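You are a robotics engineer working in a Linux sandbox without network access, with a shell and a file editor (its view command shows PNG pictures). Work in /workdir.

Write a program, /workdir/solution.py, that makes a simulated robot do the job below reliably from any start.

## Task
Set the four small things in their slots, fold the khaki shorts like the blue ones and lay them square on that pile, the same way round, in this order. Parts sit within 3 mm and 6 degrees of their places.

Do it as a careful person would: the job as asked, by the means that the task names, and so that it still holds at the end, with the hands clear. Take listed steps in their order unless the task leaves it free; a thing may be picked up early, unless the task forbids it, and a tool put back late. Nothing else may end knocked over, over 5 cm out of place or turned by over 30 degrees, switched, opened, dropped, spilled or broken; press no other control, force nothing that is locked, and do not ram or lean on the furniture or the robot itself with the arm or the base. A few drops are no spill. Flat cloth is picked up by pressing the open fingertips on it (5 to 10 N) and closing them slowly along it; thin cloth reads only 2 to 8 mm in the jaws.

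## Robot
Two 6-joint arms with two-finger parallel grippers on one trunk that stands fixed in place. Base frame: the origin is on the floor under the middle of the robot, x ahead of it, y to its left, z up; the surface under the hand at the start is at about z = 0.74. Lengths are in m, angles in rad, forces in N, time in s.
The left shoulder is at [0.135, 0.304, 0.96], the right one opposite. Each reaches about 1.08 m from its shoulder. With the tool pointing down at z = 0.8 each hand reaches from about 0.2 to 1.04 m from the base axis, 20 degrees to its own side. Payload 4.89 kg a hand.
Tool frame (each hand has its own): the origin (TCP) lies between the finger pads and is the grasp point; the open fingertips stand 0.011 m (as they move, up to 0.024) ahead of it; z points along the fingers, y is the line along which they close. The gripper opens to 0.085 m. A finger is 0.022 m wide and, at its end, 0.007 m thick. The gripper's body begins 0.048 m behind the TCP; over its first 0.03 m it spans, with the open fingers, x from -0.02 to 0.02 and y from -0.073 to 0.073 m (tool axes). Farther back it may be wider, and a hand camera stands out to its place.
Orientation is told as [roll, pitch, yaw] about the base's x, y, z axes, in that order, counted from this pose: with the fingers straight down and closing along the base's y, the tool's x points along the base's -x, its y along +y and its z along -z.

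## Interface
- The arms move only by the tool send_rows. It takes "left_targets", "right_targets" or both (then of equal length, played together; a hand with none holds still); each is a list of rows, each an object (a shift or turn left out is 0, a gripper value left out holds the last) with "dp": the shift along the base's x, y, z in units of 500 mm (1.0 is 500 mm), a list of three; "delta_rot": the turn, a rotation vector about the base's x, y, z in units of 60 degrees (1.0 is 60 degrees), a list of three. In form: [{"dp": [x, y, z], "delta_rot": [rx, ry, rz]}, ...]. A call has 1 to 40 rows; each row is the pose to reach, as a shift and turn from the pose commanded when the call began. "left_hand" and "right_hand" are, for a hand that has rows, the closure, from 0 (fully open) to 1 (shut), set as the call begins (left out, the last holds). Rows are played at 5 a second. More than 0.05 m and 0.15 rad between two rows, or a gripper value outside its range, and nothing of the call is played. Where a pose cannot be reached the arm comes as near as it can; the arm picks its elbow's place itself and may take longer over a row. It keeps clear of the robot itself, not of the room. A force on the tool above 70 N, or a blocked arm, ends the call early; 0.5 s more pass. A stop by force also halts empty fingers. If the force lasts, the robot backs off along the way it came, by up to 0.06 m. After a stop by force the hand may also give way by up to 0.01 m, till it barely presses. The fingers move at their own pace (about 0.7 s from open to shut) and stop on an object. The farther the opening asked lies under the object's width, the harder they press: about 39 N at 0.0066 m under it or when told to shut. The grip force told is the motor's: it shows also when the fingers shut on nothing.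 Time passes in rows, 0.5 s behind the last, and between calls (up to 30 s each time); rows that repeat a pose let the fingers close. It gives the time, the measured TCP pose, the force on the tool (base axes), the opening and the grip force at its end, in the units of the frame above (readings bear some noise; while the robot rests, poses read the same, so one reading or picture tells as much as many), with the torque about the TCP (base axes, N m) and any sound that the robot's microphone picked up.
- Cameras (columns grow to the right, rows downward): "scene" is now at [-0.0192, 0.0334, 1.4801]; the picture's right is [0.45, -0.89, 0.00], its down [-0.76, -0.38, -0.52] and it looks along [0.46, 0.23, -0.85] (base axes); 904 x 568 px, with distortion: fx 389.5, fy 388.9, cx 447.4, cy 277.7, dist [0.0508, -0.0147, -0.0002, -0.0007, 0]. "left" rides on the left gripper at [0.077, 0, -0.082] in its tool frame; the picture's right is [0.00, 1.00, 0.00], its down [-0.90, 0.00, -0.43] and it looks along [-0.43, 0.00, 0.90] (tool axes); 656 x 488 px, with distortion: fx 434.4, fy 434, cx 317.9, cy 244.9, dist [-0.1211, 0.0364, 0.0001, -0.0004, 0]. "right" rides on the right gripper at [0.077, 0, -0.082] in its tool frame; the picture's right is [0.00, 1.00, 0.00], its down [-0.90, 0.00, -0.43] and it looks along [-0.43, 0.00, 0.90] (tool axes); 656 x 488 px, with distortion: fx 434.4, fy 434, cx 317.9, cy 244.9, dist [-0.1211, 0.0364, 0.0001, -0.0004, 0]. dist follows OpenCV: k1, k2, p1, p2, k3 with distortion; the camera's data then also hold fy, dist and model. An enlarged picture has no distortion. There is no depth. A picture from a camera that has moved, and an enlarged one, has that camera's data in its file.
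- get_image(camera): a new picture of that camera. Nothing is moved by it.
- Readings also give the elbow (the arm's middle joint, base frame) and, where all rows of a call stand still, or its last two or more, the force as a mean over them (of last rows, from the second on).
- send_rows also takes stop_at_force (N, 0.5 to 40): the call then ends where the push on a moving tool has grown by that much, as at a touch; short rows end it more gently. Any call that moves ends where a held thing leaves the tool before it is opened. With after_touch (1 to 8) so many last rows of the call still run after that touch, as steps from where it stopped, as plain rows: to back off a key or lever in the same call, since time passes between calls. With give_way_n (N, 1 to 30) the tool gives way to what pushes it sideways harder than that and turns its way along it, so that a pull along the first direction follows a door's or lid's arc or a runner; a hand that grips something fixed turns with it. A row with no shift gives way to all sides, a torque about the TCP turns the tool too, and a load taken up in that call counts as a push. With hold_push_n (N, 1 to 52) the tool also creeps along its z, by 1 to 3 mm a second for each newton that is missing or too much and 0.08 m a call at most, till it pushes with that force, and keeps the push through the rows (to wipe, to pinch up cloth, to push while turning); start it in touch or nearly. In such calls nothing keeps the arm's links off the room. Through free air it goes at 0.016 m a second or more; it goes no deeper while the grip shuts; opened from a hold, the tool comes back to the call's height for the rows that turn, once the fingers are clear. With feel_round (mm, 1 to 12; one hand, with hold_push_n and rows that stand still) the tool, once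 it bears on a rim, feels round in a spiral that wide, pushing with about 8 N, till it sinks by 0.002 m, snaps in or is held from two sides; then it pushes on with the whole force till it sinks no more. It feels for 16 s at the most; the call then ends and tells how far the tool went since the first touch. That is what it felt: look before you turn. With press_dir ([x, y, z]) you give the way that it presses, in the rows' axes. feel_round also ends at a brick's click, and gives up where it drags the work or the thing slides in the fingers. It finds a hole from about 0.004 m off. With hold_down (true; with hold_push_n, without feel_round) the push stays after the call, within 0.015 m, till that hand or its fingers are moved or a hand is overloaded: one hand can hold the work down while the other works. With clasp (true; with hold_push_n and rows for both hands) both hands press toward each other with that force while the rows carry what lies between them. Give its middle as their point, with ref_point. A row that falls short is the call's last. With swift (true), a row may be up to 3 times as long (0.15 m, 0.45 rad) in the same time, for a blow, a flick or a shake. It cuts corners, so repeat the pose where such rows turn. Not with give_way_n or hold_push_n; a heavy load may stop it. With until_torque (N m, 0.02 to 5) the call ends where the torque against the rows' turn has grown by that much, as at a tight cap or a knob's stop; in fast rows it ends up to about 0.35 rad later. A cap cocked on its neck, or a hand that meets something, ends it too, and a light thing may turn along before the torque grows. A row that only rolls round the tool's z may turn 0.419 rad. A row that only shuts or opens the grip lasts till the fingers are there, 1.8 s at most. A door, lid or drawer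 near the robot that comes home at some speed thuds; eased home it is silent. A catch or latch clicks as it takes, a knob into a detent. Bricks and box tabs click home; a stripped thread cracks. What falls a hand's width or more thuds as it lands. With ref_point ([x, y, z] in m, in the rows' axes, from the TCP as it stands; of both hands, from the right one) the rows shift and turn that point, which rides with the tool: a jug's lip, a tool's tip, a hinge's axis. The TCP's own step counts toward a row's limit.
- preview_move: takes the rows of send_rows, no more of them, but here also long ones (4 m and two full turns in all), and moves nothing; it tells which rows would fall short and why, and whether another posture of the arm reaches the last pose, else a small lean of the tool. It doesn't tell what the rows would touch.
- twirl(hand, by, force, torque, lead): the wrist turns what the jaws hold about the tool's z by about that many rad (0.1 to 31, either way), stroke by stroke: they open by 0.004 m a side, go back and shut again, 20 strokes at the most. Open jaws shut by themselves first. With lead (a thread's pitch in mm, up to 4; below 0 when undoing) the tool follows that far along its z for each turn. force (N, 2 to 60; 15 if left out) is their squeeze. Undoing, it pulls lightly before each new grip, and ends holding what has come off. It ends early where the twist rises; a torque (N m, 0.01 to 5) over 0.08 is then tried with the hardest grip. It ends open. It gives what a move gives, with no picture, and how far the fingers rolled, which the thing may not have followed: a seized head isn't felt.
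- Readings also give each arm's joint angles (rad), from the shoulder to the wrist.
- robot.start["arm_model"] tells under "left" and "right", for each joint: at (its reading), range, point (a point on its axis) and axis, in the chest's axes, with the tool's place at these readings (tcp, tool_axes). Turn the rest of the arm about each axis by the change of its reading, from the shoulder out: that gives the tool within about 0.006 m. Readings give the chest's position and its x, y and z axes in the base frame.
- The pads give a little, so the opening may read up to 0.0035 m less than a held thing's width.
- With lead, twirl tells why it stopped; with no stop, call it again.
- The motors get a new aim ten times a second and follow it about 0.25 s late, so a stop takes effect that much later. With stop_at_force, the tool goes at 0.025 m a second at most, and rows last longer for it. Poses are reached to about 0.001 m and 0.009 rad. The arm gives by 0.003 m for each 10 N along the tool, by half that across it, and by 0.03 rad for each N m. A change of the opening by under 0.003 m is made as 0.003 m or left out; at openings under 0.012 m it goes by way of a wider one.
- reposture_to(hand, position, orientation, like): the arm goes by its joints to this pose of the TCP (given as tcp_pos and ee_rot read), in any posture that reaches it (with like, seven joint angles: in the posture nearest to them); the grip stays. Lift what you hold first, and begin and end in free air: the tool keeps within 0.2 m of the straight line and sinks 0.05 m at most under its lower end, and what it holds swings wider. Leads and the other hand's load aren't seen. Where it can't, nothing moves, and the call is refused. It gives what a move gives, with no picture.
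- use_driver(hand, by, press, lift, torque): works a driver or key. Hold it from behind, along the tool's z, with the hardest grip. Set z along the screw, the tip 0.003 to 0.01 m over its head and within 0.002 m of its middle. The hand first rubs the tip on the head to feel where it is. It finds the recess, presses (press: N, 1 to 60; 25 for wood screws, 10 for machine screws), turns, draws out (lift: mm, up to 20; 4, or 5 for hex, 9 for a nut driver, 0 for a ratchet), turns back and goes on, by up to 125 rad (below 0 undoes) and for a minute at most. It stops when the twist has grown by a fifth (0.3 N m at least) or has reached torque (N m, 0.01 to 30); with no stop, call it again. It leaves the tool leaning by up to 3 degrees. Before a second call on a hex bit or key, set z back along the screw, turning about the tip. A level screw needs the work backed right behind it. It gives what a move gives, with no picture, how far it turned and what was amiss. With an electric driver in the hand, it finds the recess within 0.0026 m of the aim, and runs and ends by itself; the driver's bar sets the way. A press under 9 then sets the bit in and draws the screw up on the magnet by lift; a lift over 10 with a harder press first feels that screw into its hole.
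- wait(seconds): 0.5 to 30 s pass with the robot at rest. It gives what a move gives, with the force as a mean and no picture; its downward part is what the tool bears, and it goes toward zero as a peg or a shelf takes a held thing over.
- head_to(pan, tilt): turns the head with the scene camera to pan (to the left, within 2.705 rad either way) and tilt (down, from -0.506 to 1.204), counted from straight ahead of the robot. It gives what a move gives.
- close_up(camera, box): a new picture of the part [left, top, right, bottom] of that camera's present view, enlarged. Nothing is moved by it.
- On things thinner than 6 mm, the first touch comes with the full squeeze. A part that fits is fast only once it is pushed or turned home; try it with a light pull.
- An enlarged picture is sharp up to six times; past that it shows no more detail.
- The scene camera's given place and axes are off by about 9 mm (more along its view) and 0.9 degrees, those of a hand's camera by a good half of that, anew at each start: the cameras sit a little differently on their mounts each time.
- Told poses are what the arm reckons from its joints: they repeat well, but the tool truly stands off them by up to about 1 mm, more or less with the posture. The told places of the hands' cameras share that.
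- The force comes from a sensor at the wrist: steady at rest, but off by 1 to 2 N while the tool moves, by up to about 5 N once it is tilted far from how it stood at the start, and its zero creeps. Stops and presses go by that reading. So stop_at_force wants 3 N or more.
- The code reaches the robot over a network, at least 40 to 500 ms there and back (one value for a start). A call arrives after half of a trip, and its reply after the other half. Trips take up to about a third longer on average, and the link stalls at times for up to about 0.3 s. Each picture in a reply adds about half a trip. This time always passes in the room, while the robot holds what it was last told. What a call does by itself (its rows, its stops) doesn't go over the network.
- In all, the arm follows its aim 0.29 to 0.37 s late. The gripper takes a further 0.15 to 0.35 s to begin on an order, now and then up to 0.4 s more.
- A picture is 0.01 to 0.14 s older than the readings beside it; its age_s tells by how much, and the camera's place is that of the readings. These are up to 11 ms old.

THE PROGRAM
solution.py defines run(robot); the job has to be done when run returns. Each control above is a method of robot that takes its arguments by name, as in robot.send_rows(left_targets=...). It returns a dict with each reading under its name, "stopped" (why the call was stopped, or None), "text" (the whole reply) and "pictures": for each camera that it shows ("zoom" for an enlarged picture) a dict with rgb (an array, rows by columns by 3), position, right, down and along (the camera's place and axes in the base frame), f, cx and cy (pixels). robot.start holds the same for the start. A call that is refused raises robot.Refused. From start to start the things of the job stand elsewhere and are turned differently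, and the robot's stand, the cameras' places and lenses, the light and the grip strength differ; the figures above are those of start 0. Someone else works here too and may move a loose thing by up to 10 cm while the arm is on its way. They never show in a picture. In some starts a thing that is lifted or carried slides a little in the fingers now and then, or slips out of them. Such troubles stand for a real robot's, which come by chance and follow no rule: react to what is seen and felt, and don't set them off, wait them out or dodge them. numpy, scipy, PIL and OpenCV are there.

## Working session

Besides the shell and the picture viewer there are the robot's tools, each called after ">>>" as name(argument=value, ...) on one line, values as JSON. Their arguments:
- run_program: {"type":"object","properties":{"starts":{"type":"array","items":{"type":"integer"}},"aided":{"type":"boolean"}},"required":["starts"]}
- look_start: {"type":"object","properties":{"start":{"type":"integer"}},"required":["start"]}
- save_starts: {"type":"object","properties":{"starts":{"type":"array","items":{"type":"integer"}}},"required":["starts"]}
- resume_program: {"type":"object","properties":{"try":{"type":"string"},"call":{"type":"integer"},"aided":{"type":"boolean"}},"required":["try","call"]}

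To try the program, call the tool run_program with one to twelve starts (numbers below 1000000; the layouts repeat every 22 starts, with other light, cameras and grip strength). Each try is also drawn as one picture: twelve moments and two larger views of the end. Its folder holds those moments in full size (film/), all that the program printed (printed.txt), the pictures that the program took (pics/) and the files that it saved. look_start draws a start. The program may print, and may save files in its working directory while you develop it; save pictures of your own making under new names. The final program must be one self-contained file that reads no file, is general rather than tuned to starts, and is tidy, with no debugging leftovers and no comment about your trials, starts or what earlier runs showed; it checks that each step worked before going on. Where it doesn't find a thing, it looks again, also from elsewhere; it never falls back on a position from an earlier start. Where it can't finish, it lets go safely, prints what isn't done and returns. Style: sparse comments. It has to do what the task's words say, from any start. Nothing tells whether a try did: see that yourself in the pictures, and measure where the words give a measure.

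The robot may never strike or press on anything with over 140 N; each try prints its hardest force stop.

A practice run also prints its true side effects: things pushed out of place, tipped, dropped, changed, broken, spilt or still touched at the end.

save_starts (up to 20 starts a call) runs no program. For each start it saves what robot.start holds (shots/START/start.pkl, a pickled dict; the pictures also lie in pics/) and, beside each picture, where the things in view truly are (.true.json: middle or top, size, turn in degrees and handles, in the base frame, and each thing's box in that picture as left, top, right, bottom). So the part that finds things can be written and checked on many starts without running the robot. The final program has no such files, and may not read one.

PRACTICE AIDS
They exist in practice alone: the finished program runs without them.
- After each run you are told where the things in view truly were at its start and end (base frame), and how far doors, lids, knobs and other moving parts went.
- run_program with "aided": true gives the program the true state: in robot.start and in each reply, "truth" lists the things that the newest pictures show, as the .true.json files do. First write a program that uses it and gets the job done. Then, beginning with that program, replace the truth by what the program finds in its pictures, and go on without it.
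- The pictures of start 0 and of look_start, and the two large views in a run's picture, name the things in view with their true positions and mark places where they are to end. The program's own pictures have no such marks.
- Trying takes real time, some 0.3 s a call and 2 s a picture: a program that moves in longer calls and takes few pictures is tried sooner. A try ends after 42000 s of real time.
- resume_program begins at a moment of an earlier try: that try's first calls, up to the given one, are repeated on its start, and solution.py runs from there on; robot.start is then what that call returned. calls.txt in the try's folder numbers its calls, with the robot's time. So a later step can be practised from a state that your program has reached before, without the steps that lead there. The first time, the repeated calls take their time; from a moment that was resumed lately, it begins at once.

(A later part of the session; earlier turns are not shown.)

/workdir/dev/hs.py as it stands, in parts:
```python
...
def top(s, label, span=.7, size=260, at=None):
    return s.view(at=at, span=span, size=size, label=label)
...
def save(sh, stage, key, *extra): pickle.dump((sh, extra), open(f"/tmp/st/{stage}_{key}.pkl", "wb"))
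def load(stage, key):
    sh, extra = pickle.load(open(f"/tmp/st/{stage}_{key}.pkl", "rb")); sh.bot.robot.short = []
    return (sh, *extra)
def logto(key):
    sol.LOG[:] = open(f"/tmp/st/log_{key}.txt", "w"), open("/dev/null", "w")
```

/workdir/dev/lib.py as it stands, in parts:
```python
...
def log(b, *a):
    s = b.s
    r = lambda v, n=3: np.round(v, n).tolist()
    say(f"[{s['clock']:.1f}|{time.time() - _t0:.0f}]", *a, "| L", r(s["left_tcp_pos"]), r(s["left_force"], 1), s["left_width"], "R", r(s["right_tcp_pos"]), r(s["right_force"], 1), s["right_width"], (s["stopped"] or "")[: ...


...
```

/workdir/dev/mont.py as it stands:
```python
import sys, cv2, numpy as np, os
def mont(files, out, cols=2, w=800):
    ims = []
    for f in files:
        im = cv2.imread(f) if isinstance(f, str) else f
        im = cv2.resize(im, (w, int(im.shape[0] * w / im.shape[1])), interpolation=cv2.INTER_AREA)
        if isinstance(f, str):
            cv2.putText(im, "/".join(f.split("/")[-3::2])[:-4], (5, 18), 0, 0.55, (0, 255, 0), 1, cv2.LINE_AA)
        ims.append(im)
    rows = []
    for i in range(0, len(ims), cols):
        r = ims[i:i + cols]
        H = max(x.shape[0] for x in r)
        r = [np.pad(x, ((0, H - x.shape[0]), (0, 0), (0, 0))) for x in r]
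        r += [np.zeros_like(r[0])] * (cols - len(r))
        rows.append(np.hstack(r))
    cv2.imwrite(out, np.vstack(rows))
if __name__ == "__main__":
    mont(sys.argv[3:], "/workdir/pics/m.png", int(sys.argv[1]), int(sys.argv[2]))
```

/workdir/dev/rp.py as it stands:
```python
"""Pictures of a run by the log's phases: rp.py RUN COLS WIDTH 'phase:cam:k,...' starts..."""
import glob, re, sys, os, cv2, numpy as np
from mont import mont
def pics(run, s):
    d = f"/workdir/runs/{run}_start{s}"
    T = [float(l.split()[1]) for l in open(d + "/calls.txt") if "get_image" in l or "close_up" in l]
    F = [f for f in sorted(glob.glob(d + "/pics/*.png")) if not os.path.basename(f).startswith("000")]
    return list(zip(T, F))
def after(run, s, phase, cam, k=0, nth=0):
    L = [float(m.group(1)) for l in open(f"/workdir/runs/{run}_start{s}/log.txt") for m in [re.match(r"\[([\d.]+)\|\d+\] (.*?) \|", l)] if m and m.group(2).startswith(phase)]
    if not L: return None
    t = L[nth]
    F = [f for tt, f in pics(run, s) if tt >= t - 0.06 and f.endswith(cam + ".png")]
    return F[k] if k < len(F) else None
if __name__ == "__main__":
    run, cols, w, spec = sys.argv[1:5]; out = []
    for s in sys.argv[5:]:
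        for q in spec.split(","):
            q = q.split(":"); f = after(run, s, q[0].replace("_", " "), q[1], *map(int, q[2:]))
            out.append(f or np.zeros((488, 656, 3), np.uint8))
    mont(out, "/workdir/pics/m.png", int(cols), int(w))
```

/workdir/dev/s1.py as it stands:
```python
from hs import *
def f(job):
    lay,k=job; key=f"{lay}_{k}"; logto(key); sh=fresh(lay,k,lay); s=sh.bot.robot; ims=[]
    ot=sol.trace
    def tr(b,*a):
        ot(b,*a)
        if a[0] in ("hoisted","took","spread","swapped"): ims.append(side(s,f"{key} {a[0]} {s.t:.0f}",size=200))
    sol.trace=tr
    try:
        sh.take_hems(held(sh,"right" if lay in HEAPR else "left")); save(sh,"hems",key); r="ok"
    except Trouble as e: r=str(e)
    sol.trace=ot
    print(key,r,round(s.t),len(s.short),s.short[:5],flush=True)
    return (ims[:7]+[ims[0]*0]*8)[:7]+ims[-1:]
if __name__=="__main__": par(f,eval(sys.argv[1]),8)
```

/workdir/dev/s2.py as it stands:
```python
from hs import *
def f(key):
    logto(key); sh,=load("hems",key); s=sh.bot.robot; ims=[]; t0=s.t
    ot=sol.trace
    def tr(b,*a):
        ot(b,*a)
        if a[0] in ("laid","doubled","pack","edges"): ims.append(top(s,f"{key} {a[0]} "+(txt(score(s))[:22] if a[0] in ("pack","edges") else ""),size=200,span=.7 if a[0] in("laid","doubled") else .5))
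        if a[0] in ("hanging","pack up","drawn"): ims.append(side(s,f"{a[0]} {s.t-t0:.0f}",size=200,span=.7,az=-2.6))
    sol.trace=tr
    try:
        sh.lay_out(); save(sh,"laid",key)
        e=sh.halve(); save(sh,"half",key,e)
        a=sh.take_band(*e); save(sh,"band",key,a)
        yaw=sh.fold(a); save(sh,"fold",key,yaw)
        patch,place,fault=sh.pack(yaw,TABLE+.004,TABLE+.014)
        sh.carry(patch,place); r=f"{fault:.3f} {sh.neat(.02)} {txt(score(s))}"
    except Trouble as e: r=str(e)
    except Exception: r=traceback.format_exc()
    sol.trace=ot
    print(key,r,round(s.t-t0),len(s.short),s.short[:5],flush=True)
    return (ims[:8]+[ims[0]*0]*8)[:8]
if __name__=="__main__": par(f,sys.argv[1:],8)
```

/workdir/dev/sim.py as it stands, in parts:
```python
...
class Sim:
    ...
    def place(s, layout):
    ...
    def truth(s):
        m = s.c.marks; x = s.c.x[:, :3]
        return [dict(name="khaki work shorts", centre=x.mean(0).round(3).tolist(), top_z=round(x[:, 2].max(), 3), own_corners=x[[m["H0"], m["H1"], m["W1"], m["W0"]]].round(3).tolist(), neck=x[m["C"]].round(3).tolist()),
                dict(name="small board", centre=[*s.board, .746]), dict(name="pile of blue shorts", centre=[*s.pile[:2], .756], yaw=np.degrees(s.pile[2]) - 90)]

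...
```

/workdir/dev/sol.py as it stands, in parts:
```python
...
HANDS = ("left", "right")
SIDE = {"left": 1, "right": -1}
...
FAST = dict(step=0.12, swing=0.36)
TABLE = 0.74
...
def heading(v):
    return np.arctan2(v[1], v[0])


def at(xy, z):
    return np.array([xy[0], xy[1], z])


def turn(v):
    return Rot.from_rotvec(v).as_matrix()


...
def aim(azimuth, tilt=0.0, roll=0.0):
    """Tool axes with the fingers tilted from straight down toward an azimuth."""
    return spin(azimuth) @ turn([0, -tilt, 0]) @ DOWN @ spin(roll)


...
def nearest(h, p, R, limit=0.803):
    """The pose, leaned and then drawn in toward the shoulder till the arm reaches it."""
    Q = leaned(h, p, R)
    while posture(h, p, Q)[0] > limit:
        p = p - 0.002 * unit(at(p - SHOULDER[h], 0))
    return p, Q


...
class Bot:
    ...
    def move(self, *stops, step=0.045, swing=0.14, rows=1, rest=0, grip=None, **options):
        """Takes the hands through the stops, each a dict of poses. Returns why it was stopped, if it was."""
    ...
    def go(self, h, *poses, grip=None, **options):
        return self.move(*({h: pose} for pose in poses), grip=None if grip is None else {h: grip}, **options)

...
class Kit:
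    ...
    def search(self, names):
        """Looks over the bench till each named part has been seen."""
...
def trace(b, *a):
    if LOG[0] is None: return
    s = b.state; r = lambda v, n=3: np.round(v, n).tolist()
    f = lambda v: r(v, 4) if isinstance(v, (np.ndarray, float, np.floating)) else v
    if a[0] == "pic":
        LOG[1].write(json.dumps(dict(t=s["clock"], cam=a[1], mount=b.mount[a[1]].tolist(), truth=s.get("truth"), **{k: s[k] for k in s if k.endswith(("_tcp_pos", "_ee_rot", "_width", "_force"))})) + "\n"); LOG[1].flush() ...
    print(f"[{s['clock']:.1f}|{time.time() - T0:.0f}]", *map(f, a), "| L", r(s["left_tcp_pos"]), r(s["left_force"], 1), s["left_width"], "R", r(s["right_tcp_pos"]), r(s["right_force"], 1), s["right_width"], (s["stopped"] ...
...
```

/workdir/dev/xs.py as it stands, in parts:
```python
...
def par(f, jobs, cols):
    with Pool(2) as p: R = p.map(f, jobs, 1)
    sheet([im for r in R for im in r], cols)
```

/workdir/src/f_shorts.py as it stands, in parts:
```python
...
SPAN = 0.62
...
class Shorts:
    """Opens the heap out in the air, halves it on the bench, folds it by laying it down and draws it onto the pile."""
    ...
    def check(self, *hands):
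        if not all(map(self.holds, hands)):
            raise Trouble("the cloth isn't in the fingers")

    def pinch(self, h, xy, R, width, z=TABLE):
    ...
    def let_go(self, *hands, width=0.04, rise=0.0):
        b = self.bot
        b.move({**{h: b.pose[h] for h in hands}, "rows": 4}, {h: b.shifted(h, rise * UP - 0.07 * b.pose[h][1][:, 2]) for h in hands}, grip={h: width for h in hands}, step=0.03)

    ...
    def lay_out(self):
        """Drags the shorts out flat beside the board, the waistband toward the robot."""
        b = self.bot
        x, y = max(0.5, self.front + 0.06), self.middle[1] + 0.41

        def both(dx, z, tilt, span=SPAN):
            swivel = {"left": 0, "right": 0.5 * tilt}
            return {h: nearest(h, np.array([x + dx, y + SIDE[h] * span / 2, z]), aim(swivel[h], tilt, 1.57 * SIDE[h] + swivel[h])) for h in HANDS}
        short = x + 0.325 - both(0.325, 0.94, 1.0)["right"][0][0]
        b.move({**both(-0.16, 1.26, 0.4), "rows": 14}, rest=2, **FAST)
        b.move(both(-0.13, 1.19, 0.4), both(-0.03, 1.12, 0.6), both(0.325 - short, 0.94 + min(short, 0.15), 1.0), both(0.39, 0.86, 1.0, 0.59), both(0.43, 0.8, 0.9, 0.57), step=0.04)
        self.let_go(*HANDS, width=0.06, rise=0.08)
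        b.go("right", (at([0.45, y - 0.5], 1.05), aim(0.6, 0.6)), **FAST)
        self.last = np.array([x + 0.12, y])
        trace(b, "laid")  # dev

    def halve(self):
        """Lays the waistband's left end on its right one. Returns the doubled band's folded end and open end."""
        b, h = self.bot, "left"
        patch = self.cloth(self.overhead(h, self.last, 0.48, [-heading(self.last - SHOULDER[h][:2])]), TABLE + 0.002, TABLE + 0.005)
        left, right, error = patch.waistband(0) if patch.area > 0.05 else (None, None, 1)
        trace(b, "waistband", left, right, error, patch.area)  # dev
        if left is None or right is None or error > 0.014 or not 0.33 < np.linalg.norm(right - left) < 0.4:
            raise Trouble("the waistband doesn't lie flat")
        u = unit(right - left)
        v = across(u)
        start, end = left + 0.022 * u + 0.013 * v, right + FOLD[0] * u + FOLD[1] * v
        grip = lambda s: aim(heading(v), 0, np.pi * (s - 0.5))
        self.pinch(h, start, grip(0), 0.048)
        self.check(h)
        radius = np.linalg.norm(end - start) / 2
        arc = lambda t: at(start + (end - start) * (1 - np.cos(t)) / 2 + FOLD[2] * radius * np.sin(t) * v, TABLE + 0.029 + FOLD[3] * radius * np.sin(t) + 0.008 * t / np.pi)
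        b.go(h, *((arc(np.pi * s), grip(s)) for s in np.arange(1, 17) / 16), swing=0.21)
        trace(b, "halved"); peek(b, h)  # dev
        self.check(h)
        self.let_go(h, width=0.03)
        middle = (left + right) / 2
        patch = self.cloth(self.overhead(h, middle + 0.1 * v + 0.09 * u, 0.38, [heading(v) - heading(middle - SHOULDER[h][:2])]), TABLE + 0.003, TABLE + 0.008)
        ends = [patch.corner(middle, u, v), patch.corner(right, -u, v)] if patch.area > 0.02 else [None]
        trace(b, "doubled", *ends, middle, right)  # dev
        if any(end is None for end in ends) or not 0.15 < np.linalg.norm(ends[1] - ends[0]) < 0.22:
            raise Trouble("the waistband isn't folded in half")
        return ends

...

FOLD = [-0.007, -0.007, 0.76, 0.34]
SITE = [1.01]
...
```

View /workdir/pics/m.png

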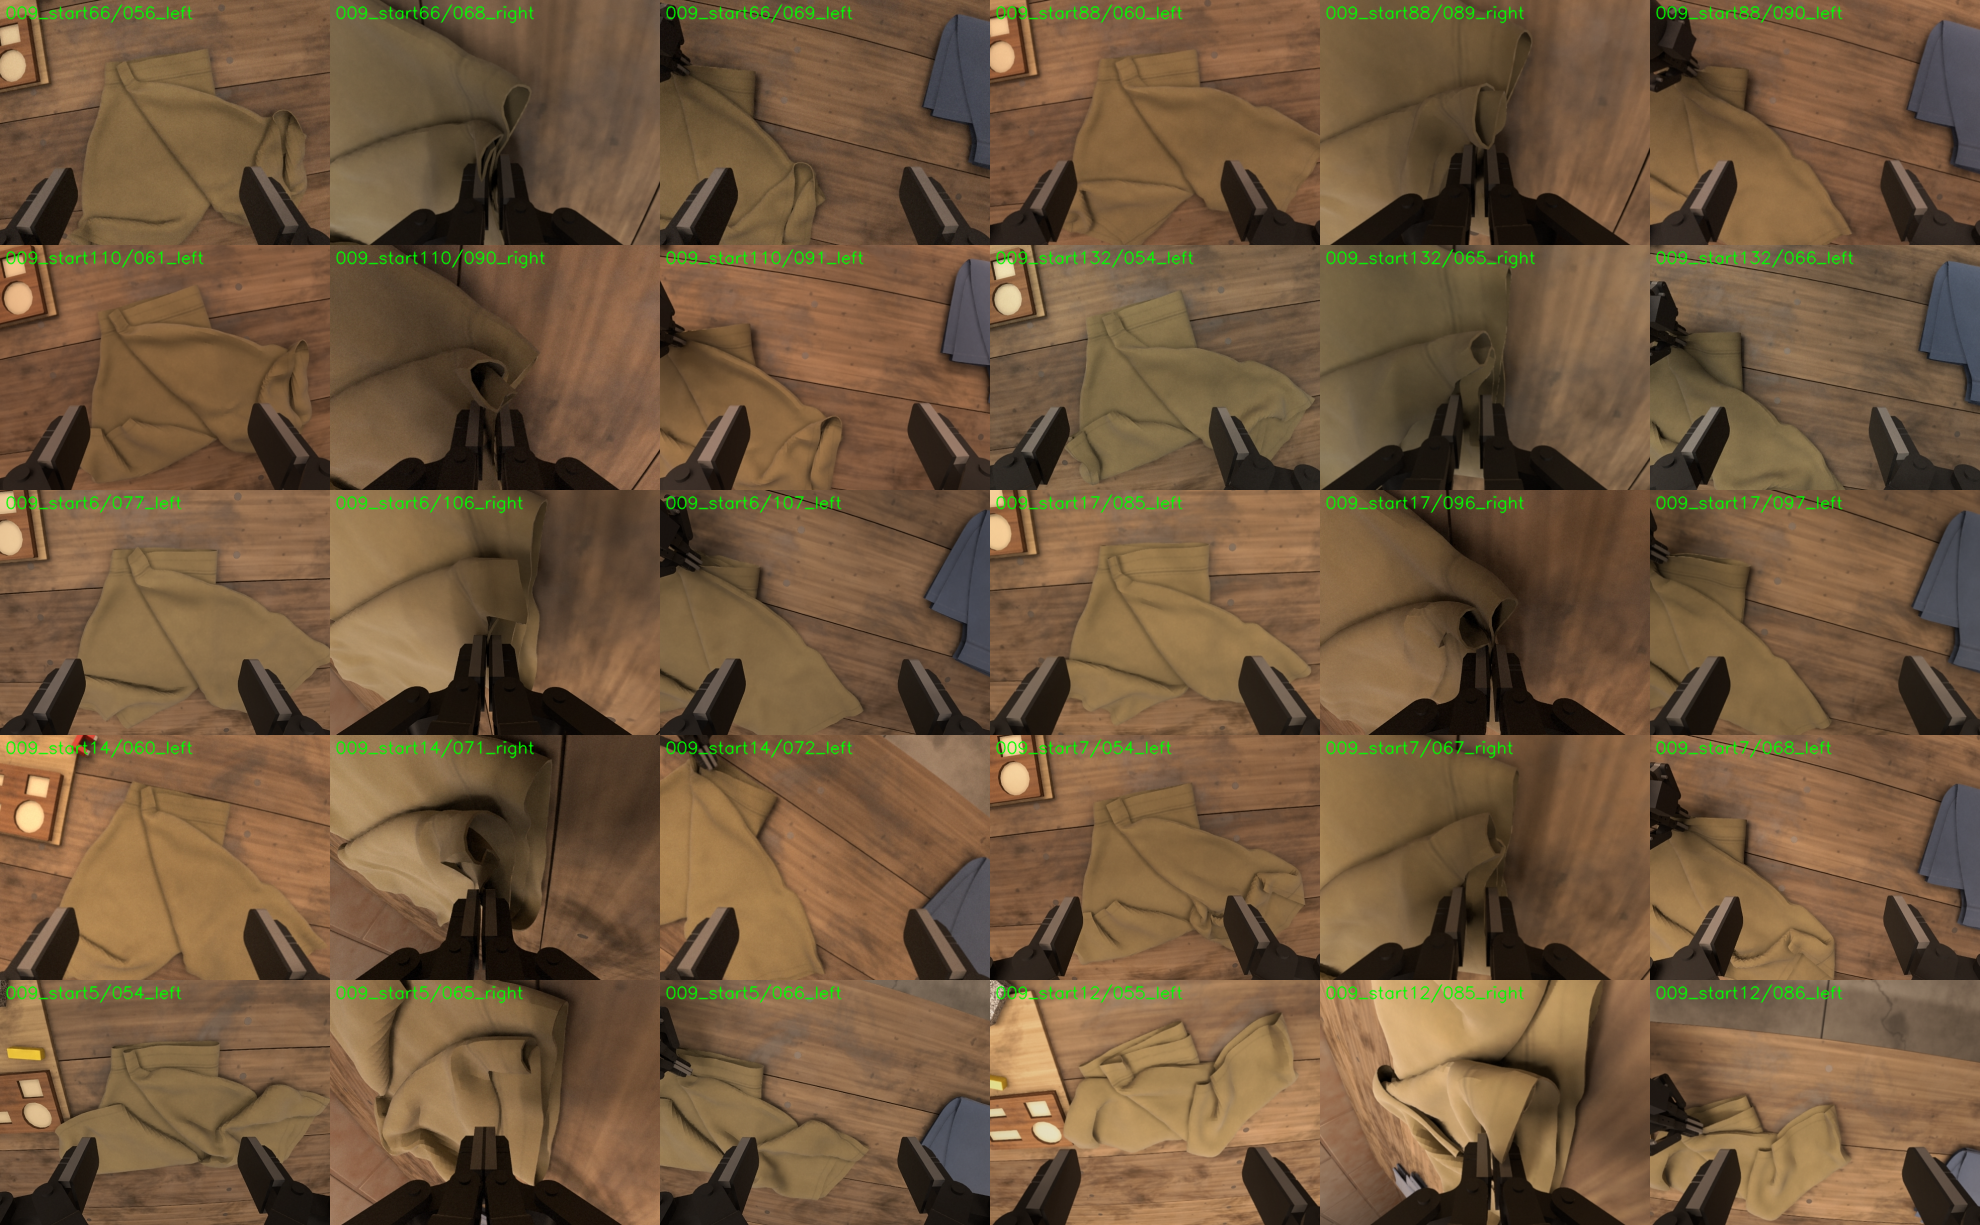

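```bash
cd /workdir && grep -n -A14 "^VAR" dev/exp10.py | cut -c1-220; grep -n -A16 "^def pinch" dev/exp10.py; cd dev; python3 - <<'EOF'
from rp import *
import sys
out=[]
for s in (66,17,14,5,88,7):
    out+= [after("009",s,"touch left","left",0), after("009",s,"pinch left","left",0), after("009",s,"folded","left",0)]
mont(out,"/workdir/pics/m.png",6,330)
EOF
```

```text
6:VAR = {66: (.02, .035, "agb", "free", "along", .10), 88: (.03, .035, "bag", "free", "across", .10), 110: (.02, .02, "gab", "free", "along", .07), 132: (.03, .05, "abg", "strip", "along", 0),
7-       6: (.03, .035, "gab", "free", "along", .13), 17: (.02, .05, "agb", "strip", "across", 0), 14: (.02, .035, "agb", "strip", "along", 0), 9: (.025, .02, "bga", "free", "across", .07), 7: (.025, .035, "agb", "free",
8-       5: (.02, .035, "agb", "strip", "along", 0), 12: (.03, .035, "gab", "strip", "along", 0), 15: (.025, .035, "agb", "strip", "across", 0)}
9-HD = 2.31
10-
11-
12-def half_width(v):
13-    return np.interp(v, [0, 0.04, 0.10, 0.16, 0.22, 0.27, 0.33, 0.475], [0.187, 0.187, 0.216, 0.243, 0.264, 0.277, 0.289, 0.31])
14-
15-
16-def see(b, *cams):
17-    t = None
18-    for cam in cams:
19-        b.pic(cam); t = cloth_truth(b) or t
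20-    if t is None:
84:def pinch(b, G, w, press=7):
85-    """G: hand -> (xy, surface z, R)."""
86-    g = 1 - w / 0.085
87-    b.move({h: ([*p, z + 0.065], R) for h, (p, z, R) in G.items()}, grip={h: g for h in G}, **FAST)
88-    b.move({h: ([*p, z + 0.04], R) for h, (p, z, R) in G.items()})
89-    for h, (p, z, R) in G.items():
90-        b.go(h, [*p, z + 0.005], stop_at_force=4); log(b, "touch", h)
91-        b.pic(h)
92-        b.go(h, grip=1, hold=3, hold_push_n=press, press_dir=[0, 0, -1]); log(b, "pinch", h)
93-        b.pic(h)
94-
95-
96-def let_go(b, *hands, back=0.08):
97-    b.play({h: b.line(h, [(b.pos[h] + [0, 0, 0.001], None, 4), (b.pos[h] - back * b.rot[h][:, 2], None, 3)]) for h in hands}, {h: 0.5 for h in hands})
98-
99-
100-def together(b, ways, step=0.04, turn=0.14):
```

View /workdir/pics/m.png

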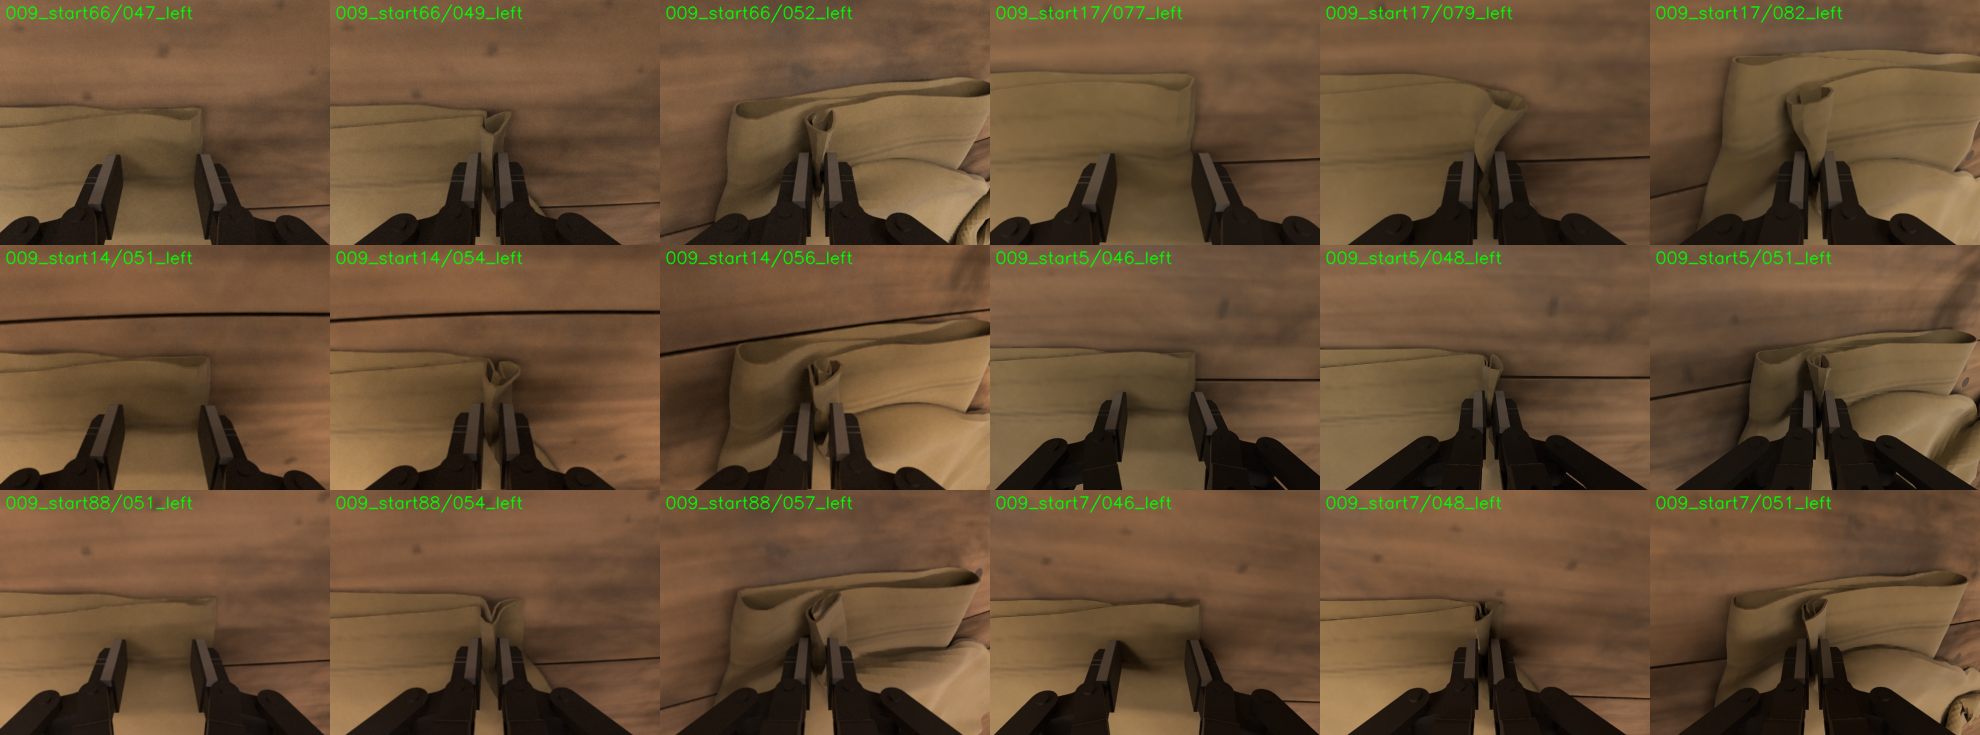

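```bash
cd /workdir
python3 - <<'EOF'
p='src/f_shorts.py'; s=open(p).read()
old=s[s.index("        x, y = max(0.5, self.front + 0.06)"):s.index("    def halve(self):")]
new='''        x, y = max(self.front + 0.05, min(0.55, 0.63 - 0.8 * self.middle[1])), self.middle[1] + 0.41

        def both(dx, z, tilt, span=SPAN):
            swivel = {"left": 0, "right": 0.5 * tilt}
            return {h: nearest(h, np.array([x + dx, y + SIDE[h] * span / 2, z]), aim(swivel[h], tilt, 1.57 * SIDE[h] + swivel[h])) for h in HANDS}
        short = x + LAY[0] - both(LAY[0], 0.94, 1.0)["right"][0][0]
        b.move({**both(-0.21, 1.26, 0.25), "rows": 14}, rest=2, **FAST)
        b.move(both(-0.19, 1.19, 0.3), both(-0.09, 1.12, 0.6), both(LAY[0] - short, 0.94 + min(short, 0.15), 1.0), both(LAY[1], 0.86, 1.0, 0.59), both(LAY[2], 0.8, 0.9, 0.57), step=0.04)
        self.let_go(*HANDS, width=0.06, rise=0.08)
        b.go("right", (at([0.45, y - 0.5], 1.05), aim(0.6, 0.6)), **FAST)
        self.last = np.array([x + 0.07, y])
        trace(b, "laid")  # dev

'''
s=s.replace(old,new)
old=s[s.index("        start, end = left + 0.022 * u"):s.index('        trace(b, "halved")')]
new='''        F = FOLD
        start, end = left + (F["bite"] - 0.022) * u + F["v"] * v, right - (F["bite"] - 0.022 + F["short"]) * u + (F["v"] + F["back"]) * v
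        grip = lambda s: turn(at(v, 0) * F["tilt"] * s) @ aim(heading(v))
        self.pinch(h, start, grip(0), 0.044)
        self.check(h)
        radius = np.linalg.norm(end - start) / 2
        arc = lambda t: at(start + (end - start) * (1 - np.cos(t)) / 2 + F["bulge"] * radius * np.sin(t) * v, TABLE + 0.029 + F["high"] * radius * np.sin(t) + F["end"] * t / np.pi)
        b.go(h, *((arc(np.pi * s), grip(s)) for s in np.arange(1, 17) / 16))
'''
s=s.replace(old,new)
s=s.replace("FOLD = [-0.007, -0.007, 0.76, 0.34]",'FOLD = dict(bite=0.03, v=0.03, short=0.005, back=0.0, tilt=0.4, bulge=0.51, high=0.6, end=0.012)\nLAY = [0.25, 0.315, 0.355]')
open(p,'w').write(s)
EOF
cd dev && cat > s5.py <<'EOF'
from hs import *
def relayout(sh,lay):
    s=sh.bot.robot; s.place(lay); sh.kit.caddy=np.array([s.board[0]+.078,s.board[1],0]); n=Shorts(sh.bot,sh.kit); n.pile=np.array(s.pile); return n
def f(job):
    key,lay=job; logto("x"); sh,=load("hems",key); sh=relayout(sh,lay); s=sh.bot.robot
    sh.lay_out(); save(sh,"laid",f"{key}_{lay}"); C=np.array(s.truth()[0]["own_corners"])
    print(job,round(C[2:,0].mean()-sh.front,3),C[2:,:2].tolist(),s.short[:3],flush=True)
    s.H["left"].p=np.array([0,2,1.])
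    return [top(s,f"{key} L{lay}",size=240,span=.8)]
K=["0_1","4_1","14_0","12_2","17_3","5_2","9_1"]
if __name__=="__main__": par(f,[(k,l) for l in eval(sys.argv[1]) for k in K],7)
EOF
time python3 s5.py "(7,14,5,12)"
```

```text
('4_1', 7) 0.276 [[0.534, 0.314], [0.52, 0.633]] []
('0_1', 7) 0.297 [[0.567, 0.7], [0.529, 0.336]] []
('14_0', 7) 0.266 [[0.516, 0.674], [0.518, 0.305]] []
('12_2', 7) 0.291 [[0.543, 0.678], [0.541, 0.306]] []
('17_3', 7) 0.24 [[0.485, 0.647], [0.496, 0.298]] []
('5_2', 7) 0.275 [[0.524, 0.668], [0.527, 0.297]] []
('9_1', 7) 0.288 [[0.509, 0.378], [0.57, 0.727]] []
('0_1', 14) 0.149 [[0.476, 0.854], [0.424, 0.497]] [(41.3, 'left', 'wrist', [0.24, 0.95, 1.26], 3.11, 0.97, 0.68), (41.3, 'left', 'wrist', [0.24, 0.95, 1.26], 3.11, 0.97, 0.68), (41.3, 'left', 'wrist', [0.24, 0.95, 1.26], 3.11, 0.97, 0.68)]
('4_1', 14) 0.124 [[0.433, 0.46], [0.417, 0.788]] [(41.3, 'left', 'wrist', [0.24, 0.95, 1.26], 3.11, 0.97, 0.68), (41.3, 'left', 'wrist', [0.24, 0.95, 1.26], 3.11, 0.97, 0.68), (41.3, 'left', 'wrist', [0.24, 0.95, 1.26], 3.11, 0.97, 0.68)]
('14_0', 14) 0.124 [[0.429, 0.835], [0.42, 0.465]] [(41.3, 'left', 'wrist', [0.24, 0.95, 1.26], 3.11, 0.97, 0.68), (41.3, 'left', 'wrist', [0.24, 0.95, 1.26], 3.11, 0.97, 0.68), (41.3, 'left', 'wrist', [0.24, 0.95, 1.26], 3.11, 0.97, 0.68)]
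('12_2', 14) 0.148 [[0.457, 0.838], [0.44, 0.465]] [(93.5, 'left', 'wrist', [0.24, 0.95, 1.26], 3.11, 0.97, 0.68), (93.5, 'left', 'wrist', [0.24, 0.95, 1.26], 3.11, 0.97, 0.68), (93.5, 'left', 'wrist', [0.24, 0.95, 1.26], 3.11, 0.97, 0.68)]
('17_3', 14) 0.09 [[0.389, 0.802], [0.393, 0.452]] [(41.3, 'left', 'wrist', [0.24, 0.95, 1.26], 3.11, 0.97, 0.68), (41.3, 'left', 'wrist', [0.24, 0.95, 1.26], 3.11, 0.97, 0.68), (41.3, 'left', 'wrist', [0.24, 0.95, 1.26], 3.11, 0.97, 0.68)]
('5_2', 14) 0.134 [[0.434, 0.817], [0.435, 0.459]] [(41.3, 'left', 'wrist', [0.24, 0.95, 1.26], 3.11, 0.97, 0.68), (41.3, 'left', 'wrist', [0.24, 0.95, 1.26], 3.11, 0.97, 0.68), (41.3, 'left', 'wrist', [0.24, 0.95, 1.26], 3.11, 0.97, 0.68)]
('0_1', 5) -0.009 [[0.543, 0.664], [0.541, 0.328]] []
('9_1', 14) 0.141 [[0.412, 0.523], [0.471, 0.874]] [(93.8, 'left', 'wrist', [0.24, 0.95, 1.26], 3.11, 0.97, 0.68), (93.8, 'left', 'wrist', [0.24, 0.95, 1.26], 3.11, 0.97, 0.68), (93.8, 'left', 'wrist', [0.24, 0.95, 1.26], 3.11, 0.97, 0.68)]
('4_1', 5) -0.003 [[0.548, 0.314], [0.548, 0.662]] []
('14_0', 5) -0.007 [[0.547, 0.667], [0.541, 0.313]] []
('12_2', 5) -0.004 [[0.546, 0.658], [0.548, 0.299]] []
('17_3', 5) -0.003 [[0.548, 0.643], [0.548, 0.307]] []
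('5_2', 5) -0.008 [[0.543, 0.647], [0.542, 0.294]] []
('9_1', 5) -0.019 [[0.515, 0.37], [0.548, 0.71]] []
('0_1', 12) -0.009 [[0.639, 0.677], [0.644, 0.311]] []
('4_1', 12) 0.006 [[0.648, 0.315], [0.666, 0.673]] []
('14_0', 12) -0.008 [[0.648, 0.653], [0.637, 0.318]] []
('12_2', 12) -0.005 [[0.649, 0.64], [0.643, 0.283]] []
('17_3', 12) -0.005 [[0.645, 0.642], [0.647, 0.306]] []
('5_2', 12) 0.04 [[0.731, 0.698], [0.651, 0.347]] []
('9_1', 12) -0.014 [[0.625, 0.359], [0.648, 0.717]] []
real	3m54.246s
user	7m31.465s
sys	0m0.352s
```

View /workdir/pics/m.png

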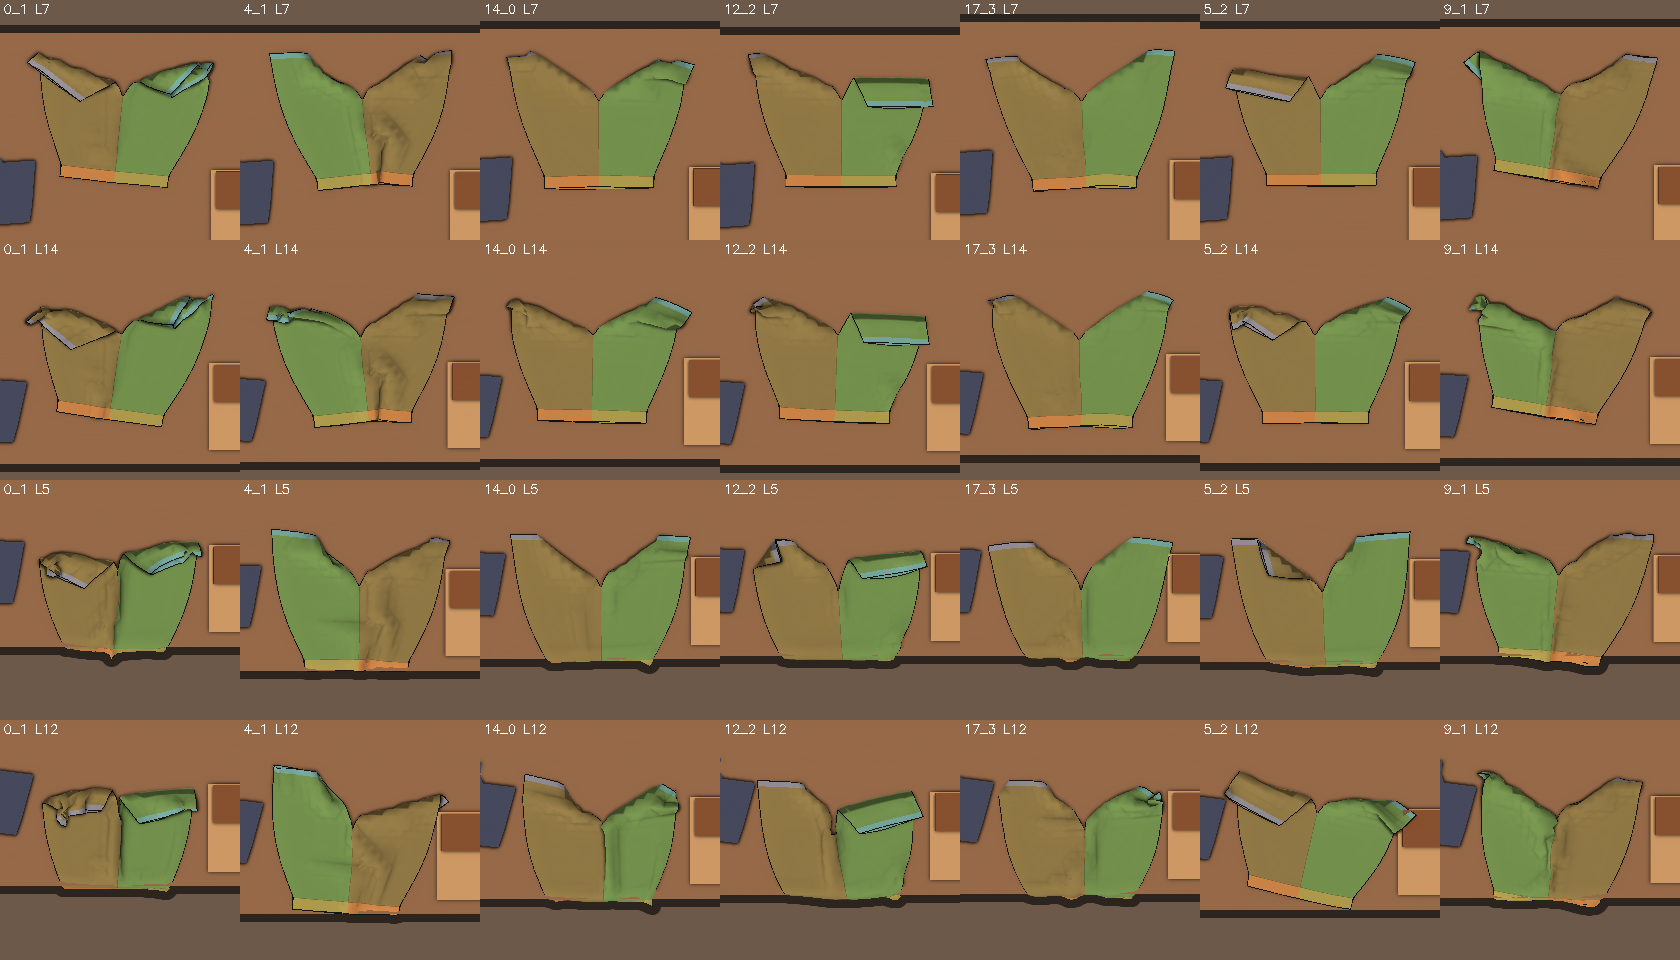

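```bash
cd /workdir && python3 - <<'EOF'
p='src/f_shorts.py'; s=open(p).read()
old=s[s.index("        x, y = max(self.front + 0.05"):s.index("        self.let_go(*HANDS, width=0.06, rise=0.08)")]
new='''        x, y = max(self.front + 0.065, min(0.54, 0.62 - 0.8 * self.middle[1])), self.middle[1] + 0.41

        def both(dx, height, tilt=1.0):
            span = np.interp(height, [0.06, 0.2], [0.57, SPAN])
            axes = {"left": aim(0, tilt, 1.2), "right": aim(0.5 * tilt, tilt, 0.5 * tilt - 1.57)}
            return {h: nearest(h, np.array([x + dx, y + SIDE[h] * span / 2, TABLE + height]), axes[h]) for h in HANDS}
        heights = np.arange(0.38, 0.05, -0.02)
        ahead = np.interp(heights, *TRAIL)
        reached = [both(dx, height)["right"][0][0] > x + dx - 0.002 for dx, height in zip(ahead, heights)]
        first = min(9, max(0, sum(reached) - 1))
        b.move({**both(-0.2, 0.52, 0.25), "rows": 14}, rest=2, **FAST)
        b.move(both(-0.18, 0.45, 0.3), both(-0.08, 0.38, 0.6), *map(both, ahead[first::2], heights[first::2]), step=0.04)
'''
s=s.replace(old,new)
s=s.replace("LAY = [0.25, 0.315, 0.355]","TRAIL = [0.06, 0.12, 0.2, 0.28, 0.33, 0.38], [0.375, 0.35, 0.31, 0.245, 0.185, 0.11]")
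open(p,'w').write(s)
EOF
cd dev; time python3 s5.py "(5,12,14)"
```

```text
('0_1', 5) 0.196 [[0.775, 0.707], [0.718, 0.34]] []
('4_1', 5) 0.119 [[0.668, 0.343], [0.671, 0.637]] []
('14_0', 5) 0.163 [[0.724, 0.64], [0.704, 0.379]] []
('12_2', 5) 0.193 [[0.75, 0.688], [0.737, 0.317]] []
('17_3', 5) -0.003 [[0.548, 0.641], [0.548, 0.301]] []
('5_2', 5) 0.188 [[0.776, 0.708], [0.702, 0.342]] []
('9_1', 5) 0.159 [[0.677, 0.376], [0.743, 0.73]] []
('0_1', 12) 0.162 [[0.838, 0.692], [0.787, 0.331]] []
('4_1', 12) 0.135 [[0.785, 0.32], [0.786, 0.639]] []
('14_0', 12) 0.183 [[0.836, 0.671], [0.832, 0.302]] []
('12_2', 12) 0.161 [[0.819, 0.676], [0.805, 0.311]] []
('17_3', 12) -0.003 [[0.648, 0.645], [0.648, 0.301]] []
('5_2', 12) 0.167 [[0.818, 0.664], [0.818, 0.297]] []
('9_1', 12) 0.188 [[0.805, 0.363], [0.873, 0.719]] []
('0_1', 14) 0.205 [[0.527, 0.856], [0.485, 0.492]] []
('4_1', 14) 0.177 [[0.479, 0.473], [0.476, 0.792]] []
('14_0', 14) 0.172 [[0.471, 0.826], [0.474, 0.454]] []
('12_2', 14) 0.195 [[0.498, 0.832], [0.493, 0.46]] []
('17_3', 14) 0.143 [[0.44, 0.802], [0.448, 0.449]] []
('5_2', 14) 0.187 [[0.496, 0.831], [0.48, 0.458]] []
('9_1', 14) 0.197 [[0.465, 0.529], [0.531, 0.882]] []
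real	2m6.764s
user	4m0.358s
sys	0m0.254s
```

View /workdir/pics/m.png

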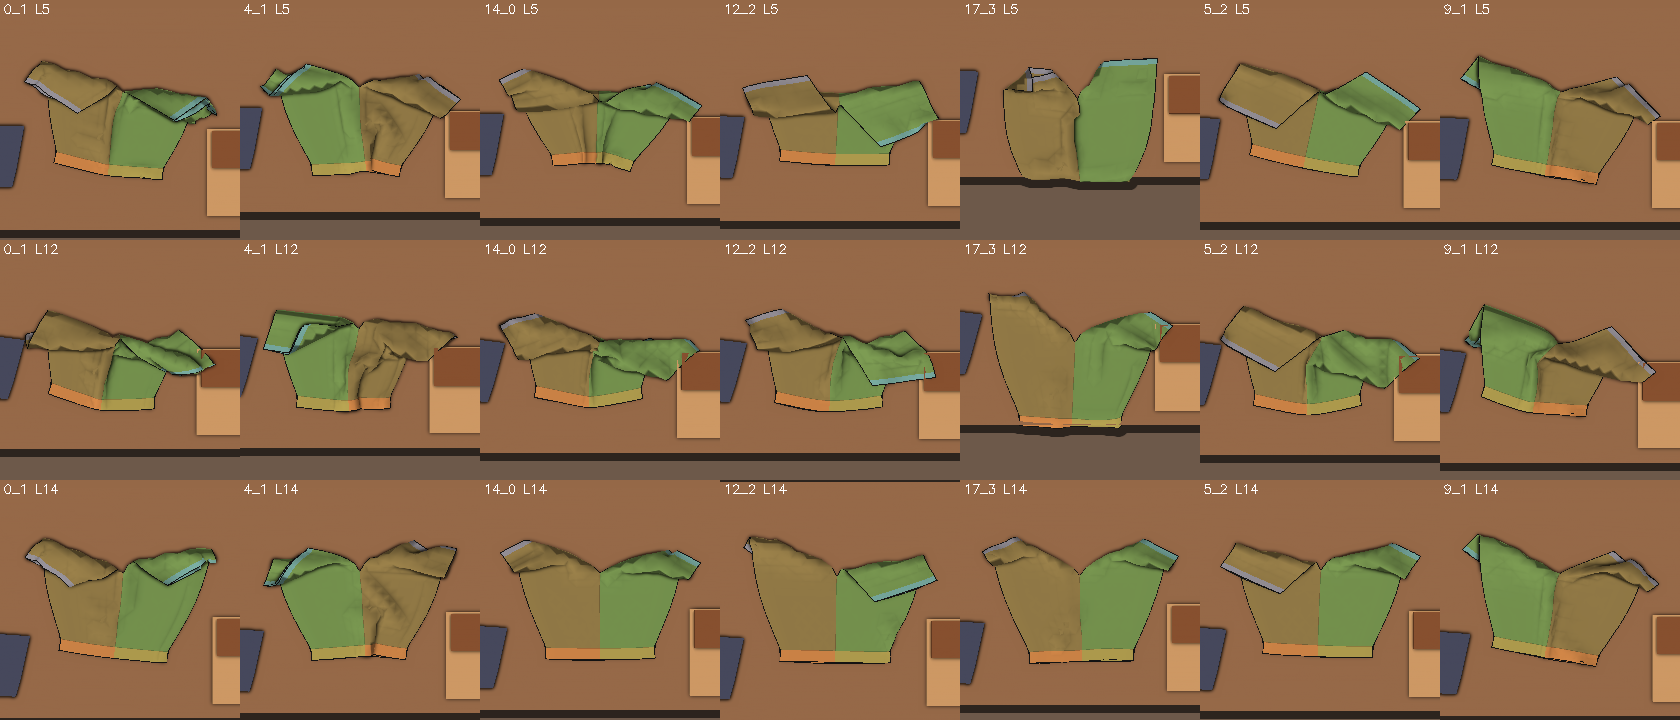

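```bash
cd /workdir && sed -n 106,118p dev/exp10.py; python3 - <<'EOF'
import re,ast,numpy as np
for s in (66,88,110,132,6,17,14,7,5,12,15):
    L=open(f"runs/009_start{s}/log.txt").read().split("\n")
    g=lambda k:[i for i,l in enumerate(L) if f"] {k}" in l][0]
    pos=lambda i:re.findall(r"[LR] (\[[^\]]+\])",L[i])
    oc=lambda i:ast.literal_eval(re.search(r"'own_corners': (\[\[.*?\]\])",L[i]).group(1))
    print(s,"start",*pos(g("lay start")),"hangW",np.array(oc(g("lay start")+1))[2:,2],"laid",*pos(g("laid")),"W",np.array(oc(g("clear")+1))[2:,:2].tolist())
EOF
```

```text
            P[h] += b.line(h, [(*w[h][:2], n)], step, turn, frm=last[h])
    b.play(P)


def lay(b, edge, yc, L, dx=0, dy=0):
    x0 = max(0.36, edge)
    pose = lambda h, x, z, t, dy=L / 2: ([x, yc + SG[h] * dy, z], leaned(h, [x, yc + SG[h] * dy, z], aim(0.5 * t * (h == "right"), t, SG[h] * 1.57 + 0.5 * t * (h == "right"))))
    b.move({h: pose(h, x0, 1.21, 0.4) for h in HANDS}, rows=14); log(b, "lay start")
    C, t = see(b, "scene")
    z = TABLE + np.clip(1.21 - C[:, 2].min(), 0.37, 0.46)
    far = edge + 0.64
    while not reaches("right", *pose("right", far, 1.0, 1.0)): far -= 0.01
    ways = [(x0 + 0.04, z + 0.01, 0.4), (x0 + 0.17, z - 0.05, 0.6), (far, 1.01 if far < edge + 0.45 else 0.94, 1.0), (far - 0.02, 0.82, 0.8, L / 2 - 0.03)]
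66 start [0.36, 0.729, 1.21] [0.359, 0.11, 1.209] hangW [0.743 0.749] laid [0.83, 0.699, 0.82] [0.83, 0.14, 0.82] W [[0.525, 0.615], [0.527, 0.251]]
88 start [0.36, 0.73, 1.209] [0.359, 0.11, 1.21] hangW [0.813 0.788] laid [0.83, 0.701, 0.82] [0.83, 0.139, 0.82] W [[0.548, 0.627], [0.536, 0.256]]
110 start [0.36, 0.73, 1.21] [0.359, 0.11, 1.209] hangW [0.751 0.772] laid [0.83, 0.7, 0.82] [0.83, 0.14, 0.82] W [[0.524, 0.585], [0.557, 0.219]]
132 start [0.36, 0.729, 1.21] [0.359, 0.111, 1.209] hangW [0.754 0.773] laid [0.831, 0.7, 0.821] [0.829, 0.14, 0.82] W [[0.528, 0.581], [0.564, 0.217]]
6 start [0.36, 0.78, 1.209] [0.36, 0.16, 1.21] hangW [0.798 0.796] laid [0.93, 0.75, 0.82] [0.93, 0.189, 0.82] W [[0.639, 0.67], [0.636, 0.305]]
17 start [0.36, 0.78, 1.21] [0.36, 0.16, 1.209] hangW [0.787 0.799] laid [0.93, 0.75, 0.82] [0.93, 0.19, 0.82] W [[0.648, 0.669], [0.641, 0.297]]
14 start [0.36, 0.93, 1.21] [0.359, 0.311, 1.21] hangW [0.791 0.764] laid [0.81, 0.9, 0.82] [0.81, 0.34, 0.82] W [[0.519, 0.819], [0.507, 0.452]]
7 start [0.359, 0.78, 1.21] [0.36, 0.16, 1.21] hangW [0.755 0.772] laid [0.88, 0.749, 0.82] [0.88, 0.19, 0.82] W [[0.57, 0.625], [0.611, 0.263]]
5 start [0.56, 0.781, 1.21] [0.56, 0.16, 1.21] hangW [0.791 0.776] laid [0.94, 0.75, 0.821] [0.94, 0.189, 0.821] W [[0.729, 0.66], [0.731, 0.291]]
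12 start [0.66, 0.78, 1.21] [0.66, 0.16, 1.21] hangW [0.819 0.768] laid [0.94, 0.75, 0.821] [0.94, 0.19, 0.82] W [[0.825, 0.232], [0.73, 0.59]]
15 start [0.66, 0.78, 1.21] [0.66, 0.161, 1.21] hangW [0.775 0.783] laid [0.94, 0.75, 0.82] [0.94, 0.19, 0.821] W [[0.77, 0.279], [0.755, 0.636]]
```

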